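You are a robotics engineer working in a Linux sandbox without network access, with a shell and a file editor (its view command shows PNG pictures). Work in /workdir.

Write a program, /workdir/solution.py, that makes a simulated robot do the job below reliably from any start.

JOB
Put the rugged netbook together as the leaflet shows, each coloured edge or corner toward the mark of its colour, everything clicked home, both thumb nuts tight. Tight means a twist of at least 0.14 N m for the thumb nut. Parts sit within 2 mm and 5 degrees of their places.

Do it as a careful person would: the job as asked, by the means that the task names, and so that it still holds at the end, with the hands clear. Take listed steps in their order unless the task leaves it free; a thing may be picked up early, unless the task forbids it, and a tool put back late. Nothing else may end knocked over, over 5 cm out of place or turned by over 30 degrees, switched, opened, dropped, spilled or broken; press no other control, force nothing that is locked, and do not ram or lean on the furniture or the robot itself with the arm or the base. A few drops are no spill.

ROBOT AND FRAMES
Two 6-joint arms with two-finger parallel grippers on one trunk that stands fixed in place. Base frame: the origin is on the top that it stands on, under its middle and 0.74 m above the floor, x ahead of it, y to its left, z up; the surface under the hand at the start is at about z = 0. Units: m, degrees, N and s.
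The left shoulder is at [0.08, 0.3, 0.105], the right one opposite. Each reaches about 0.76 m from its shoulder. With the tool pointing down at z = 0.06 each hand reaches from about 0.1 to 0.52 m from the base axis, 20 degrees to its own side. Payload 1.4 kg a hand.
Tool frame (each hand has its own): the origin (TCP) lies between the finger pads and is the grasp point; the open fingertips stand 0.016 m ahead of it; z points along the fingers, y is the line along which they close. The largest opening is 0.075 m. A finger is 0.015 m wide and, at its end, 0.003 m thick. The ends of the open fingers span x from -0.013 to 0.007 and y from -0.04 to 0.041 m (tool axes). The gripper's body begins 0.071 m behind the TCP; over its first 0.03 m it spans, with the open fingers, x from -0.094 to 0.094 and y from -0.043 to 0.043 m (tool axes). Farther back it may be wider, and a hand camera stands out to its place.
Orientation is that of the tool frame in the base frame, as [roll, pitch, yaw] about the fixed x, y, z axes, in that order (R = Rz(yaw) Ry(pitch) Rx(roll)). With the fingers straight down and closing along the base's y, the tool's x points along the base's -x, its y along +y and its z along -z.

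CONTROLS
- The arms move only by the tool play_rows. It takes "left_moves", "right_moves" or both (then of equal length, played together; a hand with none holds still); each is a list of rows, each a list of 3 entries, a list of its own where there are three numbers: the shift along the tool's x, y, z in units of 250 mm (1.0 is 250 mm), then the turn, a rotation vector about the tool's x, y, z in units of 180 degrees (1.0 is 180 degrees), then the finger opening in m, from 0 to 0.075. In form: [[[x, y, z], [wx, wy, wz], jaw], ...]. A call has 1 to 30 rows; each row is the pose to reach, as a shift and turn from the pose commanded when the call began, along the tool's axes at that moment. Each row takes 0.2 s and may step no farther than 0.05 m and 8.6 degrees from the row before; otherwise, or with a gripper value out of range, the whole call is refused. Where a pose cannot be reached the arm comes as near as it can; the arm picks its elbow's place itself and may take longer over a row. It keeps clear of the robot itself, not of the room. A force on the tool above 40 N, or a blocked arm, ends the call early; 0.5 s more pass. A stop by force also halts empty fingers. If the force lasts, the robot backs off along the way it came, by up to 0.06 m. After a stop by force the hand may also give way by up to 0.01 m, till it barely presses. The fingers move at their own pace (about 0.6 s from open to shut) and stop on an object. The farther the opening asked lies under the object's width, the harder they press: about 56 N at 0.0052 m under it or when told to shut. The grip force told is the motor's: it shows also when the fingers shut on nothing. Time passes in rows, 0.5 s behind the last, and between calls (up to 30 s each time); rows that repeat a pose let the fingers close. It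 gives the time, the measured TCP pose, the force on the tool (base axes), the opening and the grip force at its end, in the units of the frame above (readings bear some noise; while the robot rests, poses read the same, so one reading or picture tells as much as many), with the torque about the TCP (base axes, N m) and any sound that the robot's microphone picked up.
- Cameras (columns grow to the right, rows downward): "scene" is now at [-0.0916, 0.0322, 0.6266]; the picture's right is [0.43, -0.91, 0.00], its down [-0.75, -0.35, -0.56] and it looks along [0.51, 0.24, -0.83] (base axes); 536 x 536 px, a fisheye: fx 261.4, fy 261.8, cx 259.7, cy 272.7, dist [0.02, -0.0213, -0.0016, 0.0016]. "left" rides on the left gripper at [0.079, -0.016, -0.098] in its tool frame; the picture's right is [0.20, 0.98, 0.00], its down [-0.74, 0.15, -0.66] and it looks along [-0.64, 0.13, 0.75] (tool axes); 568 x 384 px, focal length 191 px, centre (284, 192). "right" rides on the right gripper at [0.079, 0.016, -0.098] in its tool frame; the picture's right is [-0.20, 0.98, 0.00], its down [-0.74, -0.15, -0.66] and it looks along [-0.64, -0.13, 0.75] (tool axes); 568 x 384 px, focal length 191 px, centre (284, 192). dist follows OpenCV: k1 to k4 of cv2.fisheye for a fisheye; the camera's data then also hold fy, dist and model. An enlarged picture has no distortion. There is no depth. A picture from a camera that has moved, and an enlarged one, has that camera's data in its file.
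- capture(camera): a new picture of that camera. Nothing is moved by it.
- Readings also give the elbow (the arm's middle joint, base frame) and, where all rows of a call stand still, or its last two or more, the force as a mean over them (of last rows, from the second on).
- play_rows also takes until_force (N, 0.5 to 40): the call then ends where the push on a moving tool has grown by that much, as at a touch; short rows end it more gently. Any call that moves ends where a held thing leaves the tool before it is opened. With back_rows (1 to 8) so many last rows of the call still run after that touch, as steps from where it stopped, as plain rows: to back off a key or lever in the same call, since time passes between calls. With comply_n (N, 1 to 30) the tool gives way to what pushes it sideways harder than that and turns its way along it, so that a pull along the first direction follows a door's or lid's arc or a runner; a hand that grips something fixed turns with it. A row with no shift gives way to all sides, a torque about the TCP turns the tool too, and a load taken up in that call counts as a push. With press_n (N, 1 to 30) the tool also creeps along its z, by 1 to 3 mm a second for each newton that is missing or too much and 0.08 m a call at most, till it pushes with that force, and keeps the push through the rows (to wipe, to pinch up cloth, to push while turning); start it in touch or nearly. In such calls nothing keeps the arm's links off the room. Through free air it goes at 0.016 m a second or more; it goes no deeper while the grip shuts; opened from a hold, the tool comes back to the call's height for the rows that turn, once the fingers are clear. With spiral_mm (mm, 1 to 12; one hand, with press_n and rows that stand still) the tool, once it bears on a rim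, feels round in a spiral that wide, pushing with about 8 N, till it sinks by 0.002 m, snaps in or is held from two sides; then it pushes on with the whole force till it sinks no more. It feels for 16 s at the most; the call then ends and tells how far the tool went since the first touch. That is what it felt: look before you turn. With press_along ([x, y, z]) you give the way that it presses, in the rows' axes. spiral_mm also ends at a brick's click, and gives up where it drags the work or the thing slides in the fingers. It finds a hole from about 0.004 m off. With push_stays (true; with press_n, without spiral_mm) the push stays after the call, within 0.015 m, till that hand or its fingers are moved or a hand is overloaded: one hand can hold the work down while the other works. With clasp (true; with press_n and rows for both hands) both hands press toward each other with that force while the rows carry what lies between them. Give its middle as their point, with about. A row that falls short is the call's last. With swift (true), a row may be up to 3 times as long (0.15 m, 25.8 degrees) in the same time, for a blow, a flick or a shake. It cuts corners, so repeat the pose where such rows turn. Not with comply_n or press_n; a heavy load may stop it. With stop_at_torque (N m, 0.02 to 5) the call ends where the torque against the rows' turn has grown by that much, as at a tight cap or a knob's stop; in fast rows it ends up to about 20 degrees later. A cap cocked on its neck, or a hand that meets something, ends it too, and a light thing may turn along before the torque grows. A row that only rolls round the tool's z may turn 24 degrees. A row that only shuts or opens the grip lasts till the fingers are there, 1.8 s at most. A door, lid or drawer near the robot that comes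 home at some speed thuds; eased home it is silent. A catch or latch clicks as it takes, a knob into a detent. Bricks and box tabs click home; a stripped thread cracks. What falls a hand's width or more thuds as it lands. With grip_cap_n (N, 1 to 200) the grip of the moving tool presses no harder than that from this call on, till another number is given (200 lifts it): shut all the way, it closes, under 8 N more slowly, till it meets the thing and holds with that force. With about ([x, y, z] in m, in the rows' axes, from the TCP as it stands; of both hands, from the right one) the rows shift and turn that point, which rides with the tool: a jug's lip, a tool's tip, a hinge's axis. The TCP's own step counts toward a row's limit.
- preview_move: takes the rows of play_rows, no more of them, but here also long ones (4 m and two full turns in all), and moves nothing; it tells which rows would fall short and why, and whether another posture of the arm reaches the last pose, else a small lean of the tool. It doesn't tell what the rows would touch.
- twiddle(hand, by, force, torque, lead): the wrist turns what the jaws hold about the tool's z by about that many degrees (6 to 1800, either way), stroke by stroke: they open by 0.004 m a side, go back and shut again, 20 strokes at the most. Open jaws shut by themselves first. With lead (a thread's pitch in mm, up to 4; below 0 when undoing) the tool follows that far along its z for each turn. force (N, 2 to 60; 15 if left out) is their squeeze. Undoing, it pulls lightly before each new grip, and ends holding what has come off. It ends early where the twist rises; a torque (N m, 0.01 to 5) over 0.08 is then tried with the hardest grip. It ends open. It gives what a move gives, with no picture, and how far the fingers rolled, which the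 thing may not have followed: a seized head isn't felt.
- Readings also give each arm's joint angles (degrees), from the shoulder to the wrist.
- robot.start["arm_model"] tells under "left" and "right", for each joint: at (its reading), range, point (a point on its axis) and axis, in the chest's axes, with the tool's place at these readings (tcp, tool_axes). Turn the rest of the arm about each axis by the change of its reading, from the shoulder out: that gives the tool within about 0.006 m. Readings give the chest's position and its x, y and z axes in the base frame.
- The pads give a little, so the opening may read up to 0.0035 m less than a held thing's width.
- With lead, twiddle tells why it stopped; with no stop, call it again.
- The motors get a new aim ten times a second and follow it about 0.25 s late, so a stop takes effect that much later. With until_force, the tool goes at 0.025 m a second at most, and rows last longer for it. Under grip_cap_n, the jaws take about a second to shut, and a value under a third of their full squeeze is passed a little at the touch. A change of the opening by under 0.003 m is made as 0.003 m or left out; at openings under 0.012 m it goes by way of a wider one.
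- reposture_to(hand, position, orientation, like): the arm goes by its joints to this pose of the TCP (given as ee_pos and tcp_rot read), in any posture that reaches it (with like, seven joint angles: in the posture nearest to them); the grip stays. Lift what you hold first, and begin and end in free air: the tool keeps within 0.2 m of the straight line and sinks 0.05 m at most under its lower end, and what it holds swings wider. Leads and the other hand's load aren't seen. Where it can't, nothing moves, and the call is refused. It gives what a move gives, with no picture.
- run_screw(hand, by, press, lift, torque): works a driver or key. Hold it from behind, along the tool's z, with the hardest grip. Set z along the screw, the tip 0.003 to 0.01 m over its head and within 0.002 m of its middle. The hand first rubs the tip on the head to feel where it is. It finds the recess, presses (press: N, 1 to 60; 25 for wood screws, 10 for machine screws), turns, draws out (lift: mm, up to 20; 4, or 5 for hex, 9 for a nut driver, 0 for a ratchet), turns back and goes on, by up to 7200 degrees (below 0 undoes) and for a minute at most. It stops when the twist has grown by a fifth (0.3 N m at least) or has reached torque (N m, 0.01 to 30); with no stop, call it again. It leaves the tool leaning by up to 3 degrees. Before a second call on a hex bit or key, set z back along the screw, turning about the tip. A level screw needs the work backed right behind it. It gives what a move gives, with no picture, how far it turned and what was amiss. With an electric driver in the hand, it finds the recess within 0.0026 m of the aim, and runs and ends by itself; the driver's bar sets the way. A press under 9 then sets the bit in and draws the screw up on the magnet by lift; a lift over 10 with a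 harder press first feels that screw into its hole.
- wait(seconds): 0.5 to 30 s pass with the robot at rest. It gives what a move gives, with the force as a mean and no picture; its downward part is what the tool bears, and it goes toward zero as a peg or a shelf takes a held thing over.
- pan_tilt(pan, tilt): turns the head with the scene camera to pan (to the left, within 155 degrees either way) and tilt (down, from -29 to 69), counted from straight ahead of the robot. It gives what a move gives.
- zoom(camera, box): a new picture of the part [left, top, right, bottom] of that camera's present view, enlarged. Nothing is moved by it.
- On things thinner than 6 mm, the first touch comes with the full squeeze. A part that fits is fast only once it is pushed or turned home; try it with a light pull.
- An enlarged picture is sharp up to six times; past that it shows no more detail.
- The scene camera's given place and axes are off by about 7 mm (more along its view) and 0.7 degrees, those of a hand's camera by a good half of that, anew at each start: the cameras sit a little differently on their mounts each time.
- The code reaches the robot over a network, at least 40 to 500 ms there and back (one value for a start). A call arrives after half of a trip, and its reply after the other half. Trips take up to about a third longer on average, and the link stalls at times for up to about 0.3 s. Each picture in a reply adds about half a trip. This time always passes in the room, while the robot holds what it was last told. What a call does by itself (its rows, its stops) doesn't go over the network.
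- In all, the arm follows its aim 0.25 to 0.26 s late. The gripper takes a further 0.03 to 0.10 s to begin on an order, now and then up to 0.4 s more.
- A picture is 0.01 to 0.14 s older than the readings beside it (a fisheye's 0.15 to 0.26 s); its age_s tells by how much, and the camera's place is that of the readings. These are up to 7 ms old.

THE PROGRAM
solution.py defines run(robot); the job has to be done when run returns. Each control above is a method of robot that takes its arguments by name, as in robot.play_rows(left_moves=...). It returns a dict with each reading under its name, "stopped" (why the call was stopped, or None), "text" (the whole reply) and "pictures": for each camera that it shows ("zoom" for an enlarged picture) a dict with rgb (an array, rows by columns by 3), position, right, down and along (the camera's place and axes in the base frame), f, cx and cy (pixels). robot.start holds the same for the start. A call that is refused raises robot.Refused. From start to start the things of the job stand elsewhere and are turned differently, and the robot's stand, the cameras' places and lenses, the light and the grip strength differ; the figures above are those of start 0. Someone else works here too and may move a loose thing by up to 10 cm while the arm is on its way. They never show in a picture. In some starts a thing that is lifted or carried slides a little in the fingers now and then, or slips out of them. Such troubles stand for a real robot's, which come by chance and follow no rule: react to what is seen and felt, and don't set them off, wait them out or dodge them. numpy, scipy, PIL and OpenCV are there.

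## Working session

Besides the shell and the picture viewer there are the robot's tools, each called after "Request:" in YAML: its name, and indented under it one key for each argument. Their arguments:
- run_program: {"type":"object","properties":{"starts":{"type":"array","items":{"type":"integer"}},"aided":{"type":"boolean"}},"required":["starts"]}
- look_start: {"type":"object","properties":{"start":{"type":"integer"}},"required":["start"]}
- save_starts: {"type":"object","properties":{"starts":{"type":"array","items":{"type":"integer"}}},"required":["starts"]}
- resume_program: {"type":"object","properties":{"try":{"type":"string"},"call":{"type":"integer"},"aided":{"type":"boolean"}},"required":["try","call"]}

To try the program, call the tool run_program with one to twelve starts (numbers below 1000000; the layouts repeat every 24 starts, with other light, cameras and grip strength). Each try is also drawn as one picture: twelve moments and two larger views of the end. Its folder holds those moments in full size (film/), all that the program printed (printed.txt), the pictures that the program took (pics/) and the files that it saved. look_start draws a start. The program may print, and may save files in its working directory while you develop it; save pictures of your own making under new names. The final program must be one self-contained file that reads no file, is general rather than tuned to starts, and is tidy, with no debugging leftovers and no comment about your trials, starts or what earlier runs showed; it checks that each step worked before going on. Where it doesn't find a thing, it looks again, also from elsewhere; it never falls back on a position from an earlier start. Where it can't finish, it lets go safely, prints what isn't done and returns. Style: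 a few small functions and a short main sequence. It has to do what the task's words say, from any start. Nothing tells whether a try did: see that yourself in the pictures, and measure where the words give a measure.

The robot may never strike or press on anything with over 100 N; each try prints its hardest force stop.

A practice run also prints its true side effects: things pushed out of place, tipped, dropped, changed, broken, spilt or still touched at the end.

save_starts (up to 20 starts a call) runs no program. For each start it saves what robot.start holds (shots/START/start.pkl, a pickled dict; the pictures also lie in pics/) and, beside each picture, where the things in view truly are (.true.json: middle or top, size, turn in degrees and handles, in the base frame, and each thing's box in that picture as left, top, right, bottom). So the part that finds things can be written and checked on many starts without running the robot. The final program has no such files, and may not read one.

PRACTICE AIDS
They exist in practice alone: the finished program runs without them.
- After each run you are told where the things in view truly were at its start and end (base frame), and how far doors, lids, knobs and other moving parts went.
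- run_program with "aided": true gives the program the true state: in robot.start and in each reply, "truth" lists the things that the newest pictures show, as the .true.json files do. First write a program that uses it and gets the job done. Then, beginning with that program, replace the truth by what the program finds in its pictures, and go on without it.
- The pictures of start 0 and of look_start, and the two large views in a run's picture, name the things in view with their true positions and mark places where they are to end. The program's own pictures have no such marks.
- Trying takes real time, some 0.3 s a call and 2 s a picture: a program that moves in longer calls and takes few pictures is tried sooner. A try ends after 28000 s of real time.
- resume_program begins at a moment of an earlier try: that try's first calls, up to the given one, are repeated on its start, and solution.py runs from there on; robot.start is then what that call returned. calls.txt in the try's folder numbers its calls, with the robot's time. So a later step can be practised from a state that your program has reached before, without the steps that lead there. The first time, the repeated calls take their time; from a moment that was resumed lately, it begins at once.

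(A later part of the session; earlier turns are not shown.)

View /workdir/tmp/m0.png

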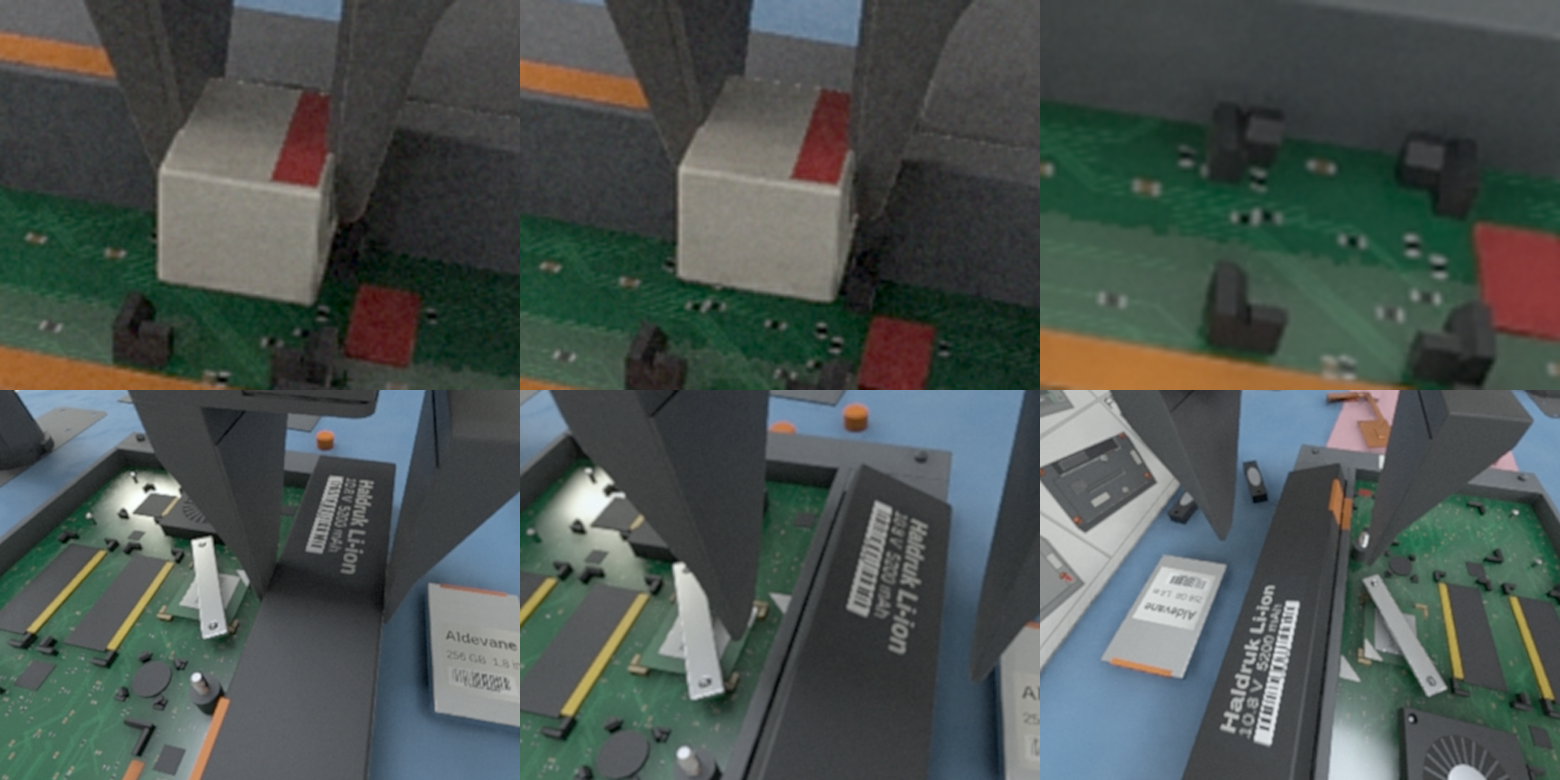

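```bash
cd /workdir; wc -l dev/*.py
```

```text
    27 dev/an008.py
    23 dev/an009a.py
    37 dev/an009b.py
    19 dev/an009c.py
    22 dev/an010.py
    10 dev/an010b.py
    32 dev/an012.py
    18 dev/an012b.py
    15 dev/an015.py
     7 dev/an016.py
    13 dev/an_k.py
   288 dev/arm.py
    47 dev/bot0.py
    60 dev/calib.py
    21 dev/devlog.py
    34 dev/exp1.py
    53 dev/exp2.py
    56 dev/exp3.py
    19 dev/exp4.py
    79 dev/exp5.py
    22 dev/exp6.py
    22 dev/exp7.py
    22 dev/fing0.py
    29 dev/fing1.py
    23 dev/fing2.py
    24 dev/fing3.py
    27 dev/fit_chassis.py
    26 dev/fit_chassis2.py
    31 dev/fit_chassis3.py
    21 dev/fit_chassis4.py
    21 dev/fit_cover.py
    30 dev/fit_parts.py
    34 dev/fit_parts2.py
    28 dev/fit_parts3.py
    39 dev/gather1.py
    33 dev/kin.py
   137 dev/main.py
    18 dev/mont.py
   101 dev/plan.py
    13 dev/raw.py
    44 dev/sfm.py
   104 dev/shapes.py
    75 dev/shapes_old.py
    20 dev/stitch.py
   264 dev/survey.py
    13 dev/t_chain.py
    14 dev/t_fing.py
    13 dev/t_mat.py
    18 dev/t_mos.py
    14 dev/t_net.py
    11 dev/t_ov.py
    18 dev/t_plan.py
    29 dev/t_survey.py
    14 dev/t_top.py
    16 dev/t_trav.py
    63 dev/tools.py
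    17 dev/truth.py
   332 dev/vis.py
   336 dev/work.py
   235 dev/work_old.py
  3231 total
```

```bash
cd /workdir; cat dev/vis.py
```

```text
from collections import namedtuple
from functools import lru_cache
from itertools import accumulate, product

import cv2
import numpy as np
from scipy.spatial.transform import Rotation

MM = 0.001
UP = np.array([0.0, 0.0, 1.0])


# ---------------------------------------------------------------- poses (4 x 4 matrices)

def turn(vector):
    return cv2.Rodrigues(np.asarray(vector, float))[0]


def turn_of(matrix):
    return Rotation.from_matrix(matrix[:3, :3]).as_rotvec()


def pose(place=(0, 0, 0), rotation=np.eye(3)):
    result = np.eye(4)
    result[:3, :3], result[:3, 3] = rotation, place
    return result


def flat(x=0.0, y=0.0, z=0.0, yaw=0.0):
    return pose((x, y, z), turn(UP * np.radians(yaw)))


def inv(p):
    return pose(-p[:3, :3].T @ p[:3, 3], p[:3, :3].T)


def apply(p, points):
    return np.asarray(points) @ p[:3, :3].T + p[:3, 3]


def nudge(p, step):
    """The pose moved by a shift and a turn along its own axes."""
    return p @ pose(step[:3], turn(step[3:]))


def between(a, b):
    """The step that nudges pose a to pose b."""
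    d = inv(a) @ b
    return np.r_[d[:3, 3], turn_of(d)]


def yaw_of(p):
    return np.degrees(np.arctan2(p[1, 0], p[0, 0]))


def unit(v):
    return v / (np.linalg.norm(v, axis=-1, keepdims=True) + 1e-12)


def spread(mm, degrees):
    """Standard deviations of a pose along and about its own axes."""
    return np.r_[np.broadcast_to(mm, 3) * MM, np.radians(np.broadcast_to(degrees, 3))]


# ---------------------------------------------------------------- shapes made of convex blocks (given in mm)

def block(lower, upper, low, high, colour, traced=True):
    """A convex block between two level polygons. The edges of traced blocks are looked for in pictures."""
    rings = [np.c_[np.array(ring, float), np.full(len(ring), z)] * MM for ring, z in ((lower, low), (upper, high))]
    return *rings, np.array(colour, float), traced


def prism(corners, low, high, colour, traced=True):
    return block(corners, corners, low, high, colour, traced)


def oblong(x0, x1, y0, y1):
    return np.array([[x0, y0], [x1, y0], [x1, y1], [x0, y1]])


def slab(x0, x1, y0, y1, low, high, colour, traced=True):
    return prism(oblong(x0, x1, y0, y1), low, high, colour, traced)


def box(x, y, width, depth, low, high, colour, traced=True):
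    return slab(x - width / 2, x + width / 2, y - depth / 2, y + depth / 2, low, high, colour, traced)


def disc(x, y, width, low, high, colour, traced=True, depth=None):
    angles = np.arange(20) * np.pi / 10
    radii = np.array([width, depth or width]) / 2 * 1.008
    return prism(np.c_[np.cos(angles), np.sin(angles)] * radii + [x, y], low, high, colour, traced)


class Shape:
    """Convex blocks, kept as bounding planes and as points along their edges."""

    def __init__(self, blocks, spacing=1.5 * MM):
        self.blocks = blocks
        planes, colours, edges, self.first = [], [], [], []
        for lower, upper, colour, traced in blocks:
            low, high = lower[0, 2], upper[0, 2]
            along_lower, along_upper = np.roll(lower, -1, 0) - lower, np.roll(upper, -1, 0) - upper
            out = unit(np.cross(along_lower, upper - lower))
            self.first.append(len(planes))
            planes += [[0, 0, 1, high], [0, 0, -1, -low], *np.c_[out, (out * lower).sum(1)]]
            colours += [colour] + [0.6 * colour] * (len(lower) + 1)
            for i in range(len(lower) if traced else 0):
                lines = [(upper[i], along_upper[i], UP, out[i], 0)]
                if high - low > 0.6 * MM:
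                    lines += [(lower[i], along_lower[i], -UP, out[i], 0),
                              (lower[i], upper[i] - lower[i], out[i - 1], out[i], len(lower) > 8)]
                for origin, run, one, other, smooth in lines:
                    count = max(1, int(np.linalg.norm(run) / spacing))
                    points = origin + np.arange(1, count + 1)[:, None] / (count + 1) * run
                    edges.append(np.c_[points, np.tile([*unit(run), *one, *other, smooth], (count, 1))])
        self.planes, self.colours = np.array(planes, np.float32), np.array(colours)
        self.owner = np.searchsorted(self.first, np.arange(len(planes)), 'right') - 1
        self.edges = np.concatenate([np.zeros((0, 13)), *edges])
        self.corners = np.concatenate([ring for b in blocks for ring in b[:2]])

    def cast(self, eye, rays):
        """How far each ray runs to the shape, and the colour that it meets."""
        facing = rays.astype(np.float32) @ self.planes[:, :3].T
        facing[facing == 0] = 1e-9
        reach = (self.planes[:, 3] - self.planes[:, :3] @ eye.astype(np.float32)) / facing
        entries = np.where(facing < 0, reach, -np.inf)
        enter = np.maximum.reduceat(entries, self.first, axis=1)
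        leave = np.minimum.reduceat(np.where(facing > 0, reach, np.inf), self.first, axis=1)
        enter[(enter > leave) | (enter < 0)] = np.inf
        nearest = enter.argmin(1)
        face = np.where(self.owner == nearest[:, None], entries, -np.inf).argmax(1)
        return enter.min(1), self.colours[face]

    def gaps(self, points):
        """About how far each point lies from the shape; below zero inside it."""
        beyond = points.astype(np.float32) @ self.planes[:, :3].T - self.planes[:, 3]
        return np.maximum.reduceat(beyond, self.first, axis=1).min(1)


# ---------------------------------------------------------------- fitting a shape to pictures

class View:
    """One picture without distortion. Points are given in the camera's frame."""

    def __init__(self, picture):
        self.f, self.centre = picture['f'], np.array([picture['cx'], picture['cy']]) - 0.5
        self.rgb = cv2.GaussianBlur(picture['rgb'].astype(np.float32), (0, 0), 0.6)
        self.size = np.array(self.rgb.shape[1::-1])
        axes = np.array([picture['right'], picture['down'], picture['along']]).T
        self.told = pose(picture['position'], Rotation.from_matrix(axes).as_matrix())

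    def pixels(self, points):
        return self.f * points[..., :2] / np.maximum(points[..., 2:], 1e-3) + self.centre

    def rays(self, pixels):
        return np.c_[(pixels - self.centre) / self.f, np.ones(len(pixels))]

    def holds(self, pixels, margin=2):
        return ((pixels > margin) & (pixels < self.size - 1 - margin)).all(-1)

    def colours(self, pixels):
        grid = pixels.reshape(len(pixels), -1, 2).astype(np.float32)
        found = cv2.remap(self.rgb, grid, None, cv2.INTER_LINEAR, borderMode=cv2.BORDER_REPLICATE)
        return found.reshape(*pixels.shape[:-1], 3)


def trace(scene, rays, backdrop):
    """Depth and colour along camera rays; scene lists (shape, pose in the camera's frame)."""
    depth, colour = np.full(len(rays), np.inf), np.tile(np.array(backdrop, float), (len(rays), 1))
    for shape, place in scene:
        reach, met = shape.cast(inv(place)[:3, 3], rays @ place[:3, :3])
        nearer = reach < depth
        depth[nearer], colour[nearer] = reach[nearer], met[nearer]
    return depth, colour


def expected_edges(view, shape, place, others, backdrop, most=700):
    """The edge points that the view should show: their indices, normals and changes of colour."""
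    edges = shape.edges
    sight = inv(place)[:3, 3] - edges[:, :3]
    one, other = (sight * edges[:, 6:9]).sum(1) > 0, (sight * edges[:, 9:12]).sum(1) > 0
    points = apply(place, edges[:, :3])
    pixels = view.pixels(points)
    index = np.flatnonzero(np.where(edges[:, 12] > 0, one != other, one | other) & view.holds(pixels, 4))
    index = np.random.default_rng(0).permutation(index)[:3 * most]
    points, pixels = points[index], pixels[index]
    ahead = view.pixels(points + 1e-4 * edges[index, 3:6] @ place[:3, :3].T)
    normals = unit(ahead - pixels)[:, ::-1] * [1, -1]
    rays = view.rays(np.r_[pixels, pixels + 1.2 * normals, pixels - 1.2 * normals])
    depth, colour = trace([(shape, place), *others], rays, backdrop)
    depth, colour = depth.reshape(3, -1), colour.reshape(3, -1, 3)
    change = colour[1] - colour[2]
    known = ~np.isnan(change[:, 0])
    shown = (depth[0] > points[:, 2] - 0.4 * MM) & (depth[1:].min(0) > points[:, 2] - 6 * MM)
    keep = np.flatnonzero(shown & (~known | (np.linalg.norm(change, axis=1) > 14)))[:most]
    return index[keep], normals[keep], change[keep]


def edge_strength(view, pixels, normals, change, reach):
    """How well the picture shows each expected edge, at half-pixel steps along its normal."""
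    steps = np.arange(-2 * reach - 2, 2 * reach + 3) / 2
    line = pixels[:, None] + steps[:, None] * normals[:, None]
    side = (normals[:, ::-1] * [1.2, -1.2])[:, None]
    profile = view.colours(line - side) + view.colours(line) + view.colours(line + side)
    slope = (profile[:, 4:] - profile[:, :-4]) / 3
    size = np.linalg.norm(slope, axis=2)
    agree = np.maximum((slope * unit(np.nan_to_num(change))[:, None]).sum(2), 0)
    return steps[2:-2], np.where(np.isnan(change[:, :1]), size, agree ** 2 / (size + 1e-6))


def edge_candidates(view, pixels, normals, change, reach, count=3):
    """Offsets along the normals of the clearest edges, and a weight for each."""
    steps, strength = edge_strength(view, pixels, normals, change, reach)
    before, here, after = strength[:, :-2], strength[:, 1:-1], strength[:, 2:]
    peaks = np.where((here >= before) & (here > after) & (here > 4), here, 0)
    offsets = steps[1:-1] + 0.25 * (before - after) / np.minimum(before - 2 * here + after, -1e-6)
    best = np.argsort(-peaks, 1)[:, :count]
    peaks, offsets = np.take_along_axis(peaks, best, 1), np.take_along_axis(offsets, best, 1)
    weights = peaks / (peaks + 15) * peaks / (peaks[:, :1] + 1e-6)
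    return np.where(peaks > 0, offsets, 0), weights


def edge_slopes(view, place, points, normals):
    """How each edge point moves along its normal, in pixels, when the pose is nudged."""
    seen = apply(place, points)
    slope = np.c_[normals, -(normals * seen[:, :2]).sum(1) / seen[:, 2]] * view.f / seen[:, 2:]
    slope = slope @ place[:3, :3]
    return np.c_[slope, np.cross(points, slope)]


def fit(views, shape, guess, doubt, others=(), backdrop=(np.nan,) * 3, reaches=(4, 2, 1), start=None):
    """Fits the shape's pose in the camera's frame to its edges in the views.

    doubt gives the standard deviations of the guess, reaches how far to look in each round (mm).
    Returns the pose, the share of the expected edges that were found and the pose's covariance.
    """
    place, prior = guess if start is None else start, np.diag(doubt ** -2.0)
    share, information = 0.0, prior
    for reach in reaches:
        found = []
        for view in views:
            index, normals, change = expected_edges(view, shape, place, others, backdrop)
            if len(index) < 5:
                continue
            points = shape.edges[index, :3]
            seen = apply(place, points)
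            span = max(2, int(round(reach * MM * view.f / np.median(seen[:, 2]))))
            offsets, weights = edge_candidates(view, view.pixels(seen), normals, change, span)
            found.append((edge_slopes(view, place, points, normals), offsets, weights, np.full(len(index), span)))
        if not found:
            return place, 0.0, np.diag(doubt ** 2)
        slopes, offsets, weights, spans = map(np.concatenate, zip(*found))
        step, back = np.zeros(6), between(place, guess)
        for width in np.geomspace(0.6, 0.15, 8):
            misses = offsets - (slopes @ step)[:, None]
            scale = np.maximum(width * spans, 0.8)[:, None]
            belief = weights / (1 + (misses / scale) ** 2) ** 2
            pick = belief.argmax(1)[:, None]
            weight = np.take_along_axis(belief, pick, 1)[:, 0] / (4 * scale[:, 0] ** 2)
            information = prior + (slopes.T * weight) @ slopes
            target = np.take_along_axis(offsets, pick, 1)[:, 0]
            step = np.linalg.solve(information, prior @ back + slopes.T @ (weight * target))
        place = nudge(place, step)
        share = np.mean(((np.abs(misses) < 1.3) & (weights > 0.1)).any(1))
    return place, share, np.linalg.inv(information)


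# ---------------------------------------------------------------- searching for a shape on the bench

BLUE, PINK = (68, 95, 122), (160, 115, 121)


def tones(rgb):
    """Two measures of hue and one of brightness, all zero for the blue bench mat."""
    red, green, blue = np.moveaxis(np.log((np.asarray(rgb, np.float32) + 8) / (np.array(BLUE, np.float32) + 8)), -1, 0)
    return np.stack([red - green, blue - green, 0.1 * (red + 2 * green + blue)], -1)


def near_hue(found, colour, width):
    return np.linalg.norm((found - tones(colour))[..., :2], axis=-1) < width


def balanced(rgb, valid):
    """The tones without the camera's colour cast, going by the blue mat or else by the pink one."""
    found = tones(rgb)
    blue, pink = valid & near_hue(found, BLUE, 0.16), valid & near_hue(found, PINK, 0.13)
    if blue.sum() > 0.3 * pink.sum():
        return found - np.median(found[blue], 0)
    return found - np.median(found[pink], 0) + tones(PINK) if pink.any() else found


def plane_grid(place, half, step, height):
    """A grid of points at the given height over a pose; rows run along its y, columns along its x."""
    count = np.ceil(np.broadcast_to(half, 2) / step).astype(int)
    x, y = np.meshgrid(np.arange(-count[0], count[0] + 1) * step, np.arange(-count[1], count[1] + 1) * step)
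    return apply(place, np.stack([x, y, np.full(x.shape, height)], -1))


def rectify(view, grid, others):
    """How the view differs at the grid's points from the mat there, and which of the points it shows."""
    pixels, sparse = view.pixels(grid), grid[::3, ::3]
    clear = np.isinf(trace(others, sparse.reshape(-1, 3), BLUE)[0]).reshape(sparse.shape[:2]).astype(np.uint8)
    valid = view.holds(pixels) & (grid[..., 2] > 0.01) & (cv2.resize(clear, grid.shape[1::-1]) > 0)
    found = balanced(view.colours(pixels), valid)
    found *= 1 - np.exp(-(np.linalg.norm((found - tones(PINK))[..., :2], axis=-1, keepdims=True) / 0.14) ** 4)
    return found * valid[..., None], valid


def likeness(found, valid, shape, place, grid, margin):
    """For each shift over the rectified picture: how much it looks like the shape does from the camera."""
    depth, colour = trace([(shape, place)], grid.reshape(-1, 3), BLUE)
    body = np.isfinite(depth).reshape(grid.shape[:2]).astype(np.uint8)
    mask = cv2.dilate(body, cv2.getStructuringElement(cv2.MORPH_ELLIPSE, (2 * margin + 1,) * 2)).astype(np.float32)
    wanted = cv2.GaussianBlur(tones(colour).reshape(grid.shape), (0, 0), 0.7) * mask[..., None]
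    power = (wanted ** 2).sum(2)
    seen = cv2.matchTemplate(valid.astype(np.float32), power, cv2.TM_CCORR)
    energy = cv2.matchTemplate((found ** 2).sum(2), mask, cv2.TM_CCORR)
    agreement = cv2.matchTemplate(found, wanted, cv2.TM_CCORR)
    return 2 * agreement / (energy + seen + 0.4 * (power.sum() - seen) + 1e-6)


def search(view, shape, guess, radius, yaws, others=()):
    """The likeliest of the shape's poses that lie level with the guess and within radius of it: (likeness, pose)."""
    extent = np.linalg.norm(shape.corners[:, :2], axis=1).max()
    step, top = max(extent / 36, 0.5 * MM, radius / 100, guess[2, 3] / view.f), shape.corners[:, 2].max()
    margin, shifts = int(round(3 * MM / step)) + 1, int(radius / step)
    grid = plane_grid(guess, extent + top + margin * step, step, top)
    found, valid = rectify(view, plane_grid(guess, (len(grid) // 2 + shifts - 0.1) * step, step, top), others)
    scores = np.array([likeness(found, valid, shape, guess @ flat(yaw=yaw), grid, margin) for yaw in yaws])
    k, row, column = np.unravel_index(scores.argmax(), scores.shape)
    return scores.max(), guess @ flat((column - shifts) * step, (row - shifts) * step, 0, yaws[k])
```

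```bash
cd /workdir; cat dev/shapes.py
```

```text
from vis import *


# ---------------------------------------------------------------- the netbook and its parts
# The netbook's frame lies on the middle of the mainboard, with y toward the battery bay. Each part's frame lies
# under its middle (the heat sink's under its plate), turned as the part sits in the netbook.

BOARD, GREEN, DARK, BLACK, GREY = (25, 85, 45), (40, 90, 55), (40, 40, 42), (15, 15, 15), (76, 77, 81)
WHITE, CREAM, STEEL, COPPER, TAN = (190, 190, 188), (160, 157, 145), (130, 130, 130), (150, 85, 40), (160, 135, 85)
YELLOW, ORANGE, RED, NAVY, PURPLE = (175, 145, 35), (195, 95, 25), (160, 30, 35), (35, 62, 115), (62, 40, 95)
RIM, FLOOR = 14.8, -20.6
BOARD_HEIGHT = 23.5 * MM
STUDS = [(36, 68.5), (36, -68.5)]
PEGS = [(-137, -66.5), (-137, 117.4), (137, -66.5), (137, 117.4)]


def holes(places, width, top, colour=BLACK):
    return [disc(x, y, width, top, top + 0.05, colour) for x, y in places]


def brackets(x, y, width, depth, leg):
    """The four corner brackets round a seat."""
    corners = [(x + i * (width / 2 + 3), y + j * (depth / 2 + 3), i, j) for i, j in product((1, -1), repeat=2)]
    return [slab(*sorted([u, u - i * a]), *sorted([v, v - j * b]), 0, 4.7, DARK, False)
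            for u, v, i, j in corners for a, b in ((leg + 2.5, 2.5), (2.5, leg + 2.5))]


def pins(x, y, dx, dy, top):
    return [box(x + k * dx, y + k * dy, 2.6, 2.6, 0, top, STEEL, False) for k in (1, -1)]


NETBOOK = Shape([
    slab(-127, 127, -80, 80, FLOOR, 0, BOARD, False), slab(-103.5, 103.5, 83.25, 132.65, FLOOR, -3, GREY),
    slab(-149.4, -122.2, -82.4, 132.65, FLOOR, RIM, GREY), slab(122.2, 149.4, -82.4, 132.65, FLOOR, RIM, GREY),
    slab(-122.2, 122.2, -82.4, -77.65, FLOOR, RIM, GREY), slab(-122.2, 122.2, 77.6, 83.25, FLOOR, RIM, GREY),
    slab(-122.2, -103.5, 83.25, 132.65, FLOOR, RIM, GREY), slab(103.5, 122.2, 83.25, 132.65, FLOOR, RIM, GREY),
    slab(126, 146.15, -4.6, 55.65, RIM, RIM + 0.15, WHITE), slab(46.85, 79.05, 78.55, 83.75, RIM, RIM + 0.3, ORANGE),
    box(-16.05, 45.5, 32.9, 32.9, 0, 2, TAN), prism([[-45.15, 63.3], [-33.75, 74.65], [-45.15, 74.65]], 0, 0.2, WHITE),
    box(80, 50.55, 34.15, 5, 0, 0.55, ORANGE), box(105.55, 65.5, 6, 10, 0, 0.55, RED), disc(33, 38.5, 16, 0, 2.45, DARK),
    box(-4.05, 11.7, 56, 4, 0, 2, YELLOW), box(-4.05, -1.45, 60, 22.2, 0, 1.95, DARK),
    box(-4.05, -32.35, 56, 4, 0, 2, YELLOW), box(-4.05, -45.5, 60, 22.2, 0, 1.95, DARK),
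    box(-80.1, -13.95, 20, 4, 0, 2, YELLOW), box(-80.1, -26.5, 23.9, 21.1, 0, 1.95, DARK),
    *[box(x, y, side, side, 0, 0.9, DARK)
      for x, y, side in [(-95, 65.5, 9.9), (60, 61.5, 8.9), (-50.1, -22.5, 7.9), (42, -14.5, 11.9)]],
    *[disc(x, y, 12, 0, 15, GREY) for x, y in STUDS], *[disc(x, y, 5, 15, 25, (160,) * 3) for x, y in STUDS],
    *[disc(x, y, 6.85, RIM, 18.4, (55,) * 3) for x, y in PEGS],
    *brackets(-16.05, 45.5, 35, 35, 4.1), *brackets(-4.05, -1.5, 67.6, 30, 5), *brackets(-4.05, -45.5, 67.6, 30, 5),
    *brackets(-80.1, -26.5, 30, 26.8, 4), *brackets(80, 9.5, 54, 78.5, 9.8), *brackets(92, 65.5, 14, 16, 2.5),
    *[box(33 + i * 8.7, 38.5 + j * 8.7, 5, 5, 0, 6.2, DARK, False) for i, j in product((1, -1), repeat=2)],
    *pins(-77.9, 19.5, 21, 21, 7), *pins(-16.05, 45.5, 24, 14, 14.4), *pins(-78, -55.5, 24, 0, 8),
    *pins(78, -55.5, 24, 0, 8)], 2 * MM)

HULL = Shape([slab(-151, 151, -84, 134, FLOOR, RIM + 1, GREY, False)])

SHAPES = {
    'fan': Shape([box(0, 0, 50, 50, 0, 10.7, DARK), disc(0, 0, 18.2, 10.7, 11, STEEL),
                  *holes([(21, 21), (-21, -21)], 4.2, 10.7)], MM),
    'processor': Shape([box(0, 0, 35, 35, 0, 1.8, GREEN), box(0, 0, 24, 24, 1.8, 3, STEEL),
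                        prism([[-17.1, 7.3], [-7.3, 17.1], [-17.1, 17.1]], 1.8, 1.95, WHITE)], MM),
    'heat sink': Shape([box(0, 0, 60.4, 40.2, 0, 3, COPPER), *holes([(24, 14), (-24, -14)], 3.8, 3),
                        slab(-5, 15, -3.8, 3.8, 3, 6, COPPER, False), slab(-102.7, -24, 8.3, 15.85, 3, 6, COPPER),
                        slab(-102.7, -95.2, -3.5, 8.3, 3, 6, COPPER), slab(-102.8, -89.9, -50, -3.5, -2.3, 8, COPPER)]),
    'clip': Shape([box(0, 0, 65.8, 10.8, 0, 2.5, BLUE, False), box(0, 0, 65.8, 10.8, 2.5, 2.6, STEEL),
                   *holes([(27.8, 0), (-27.8, 0)], 3.9, 2.6, BLUE)], MM),
    'coin cell': Shape([disc(0, 0, 20, 0, 3.1, BLUE, False), disc(0, 0, 20, 3.1, 3.2, STEEL)], MM),
    'wireless card': Shape([box(0, 0, 30, 26.9, 0, 1.3, PURPLE), slab(-13.1, 13.1, 9.1, 13.4, 1.3, 1.45, YELLOW),
                            box(0, -2, 24, 18, 1.3, 3.2, STEEL), box(0, -2, 20.1, 13.1, 3.2, 3.3, WHITE)], MM),
    'memory': Shape([box(0, 0, 67.8, 29.9, 0, 1.4, NAVY), slab(-31.3, 31.3, 11.05, 14.85, 1.4, 1.55, YELLOW),
                     *[box(x, -1.7, 11.1, 14.1, 1.4, 2.8, DARK) for x in (-22.2, -8.05, 8.05, 22.2)],
                     box(-15.1, -1.7, 24.3, 10.3, 2.8, 2.9, WHITE)], MM),
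    'speaker': Shape([box(0, 0, 56, 15.8, 0, 12, DARK), disc(0, 0, 29, 12, 12.2, STEEL, depth=11.2),
                      *holes([(24, 0), (-24, 0)], 4.1, 12)], MM),
    'inlet': Shape([box(0, 0, 13.8, 16, 0, 12, CREAM), slab(2.75, 6.85, -7.3, 7.3, 12, 12.1, RED)], 0.7 * MM),
    'disk': Shape([box(0, 0, 54, 78.3, 0, 8.4, BLUE, False), box(0, 0, 54, 78.3, 8.4, 8.5, STEEL),
                   slab(-22.1, 22.1, -28.4, 11.8, 8.5, 8.6, WHITE), slab(-20, 20, 36.15, 39, 8.5, 8.8, ORANGE)]),
    'cover': Shape([box(0, 0, 250, 164.2, 0, 2, GREY), box(0, 0, 129, 13, 2, 12, GREY, False),
                    slab(-78.4, -22, -58.2, -31.9, 2, 2.1, WHITE), *holes(STUDS, 6.5, 2, BLUE),
                    *[box(-80.2, 29 + 5 * k, 40, 2.2, 2, 2.1, DARK, abs(k) == 3) for k in range(-3, 4)]], 2 * MM),
    'nut': Shape([disc(0, 0, 19.9, 0, 9, BLUE, False), disc(0, 0, 19.9, 9, 9.1, STEEL),
                  *holes([(0, 0)], 5.65, 9.1, (40, 55, 70))], MM),
    'battery': Shape([box(0, 0, 206, 47.4, 0, 20, DARK), slab(-81, -20.7, -12.8, -4.9, 20, 20.1, WHITE),
                      slab(47.5, 80.9, -24, -21.2, 1, 20.3, ORANGE)], 2 * MM),
    'foot': Shape([disc(0, 0, 18, 0, 11.5, ORANGE), disc(0, 0, 15, 11.5, 13, ORANGE, False)], MM),
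}

# What else stands about: the leaflet from the middle of its lower edge, the pink mat from its middle with its two
# spare foam blocks, and the robot's own mast and arm bases.
LEAFLET = Shape([block(oblong(-5, 200, -213, 213), oblong(128, 150, -213, 213), 0, 270, WHITE, False)])
PINK_MAT = Shape([box(0, 0, 212, 238, 0, 2, PINK, False)])
FOAM = Shape([box(68, -38, 22, 43, 0, 12, PINK, False), box(38.5, 58.5, 29, 8, 0, 12, PINK, False)])
STANDS = Shape([disc(-8, 0, 112, 0, 12, DARK, False), block(oblong(-60, 34, -42, 42), oblong(-160, -50, -42, 42), 0, 400, DARK, False),
                *[disc(60, y, 100, 0, 170, DARK, False) for y in (300, -300)],
                *[box(60, y, 84, 220, 0, 2, DARK, False) for y in (300, -300)]])


@lru_cache(200)
def fingers(width):
    """Both fingers in the hand's frame at this opening (m)."""
    levels = [(0, 6, -0.15, 2.93), (26.3, 29.3, 0.75, 7.54), (66, 64.2, 3.34, 24.3)]
    blocks = []
    for side in (1, -1):
        rings = [oblong(-6, back, *sorted(side * (width / MM / 2 + np.array(faces)))) for _, back, *faces in levels]
        blocks += [block(rings[k], rings[k + 1], levels[k][0], levels[k + 1][0], (60, 60, 60)) for k in (0, 1)]
    return Shape(blocks, MM)
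```

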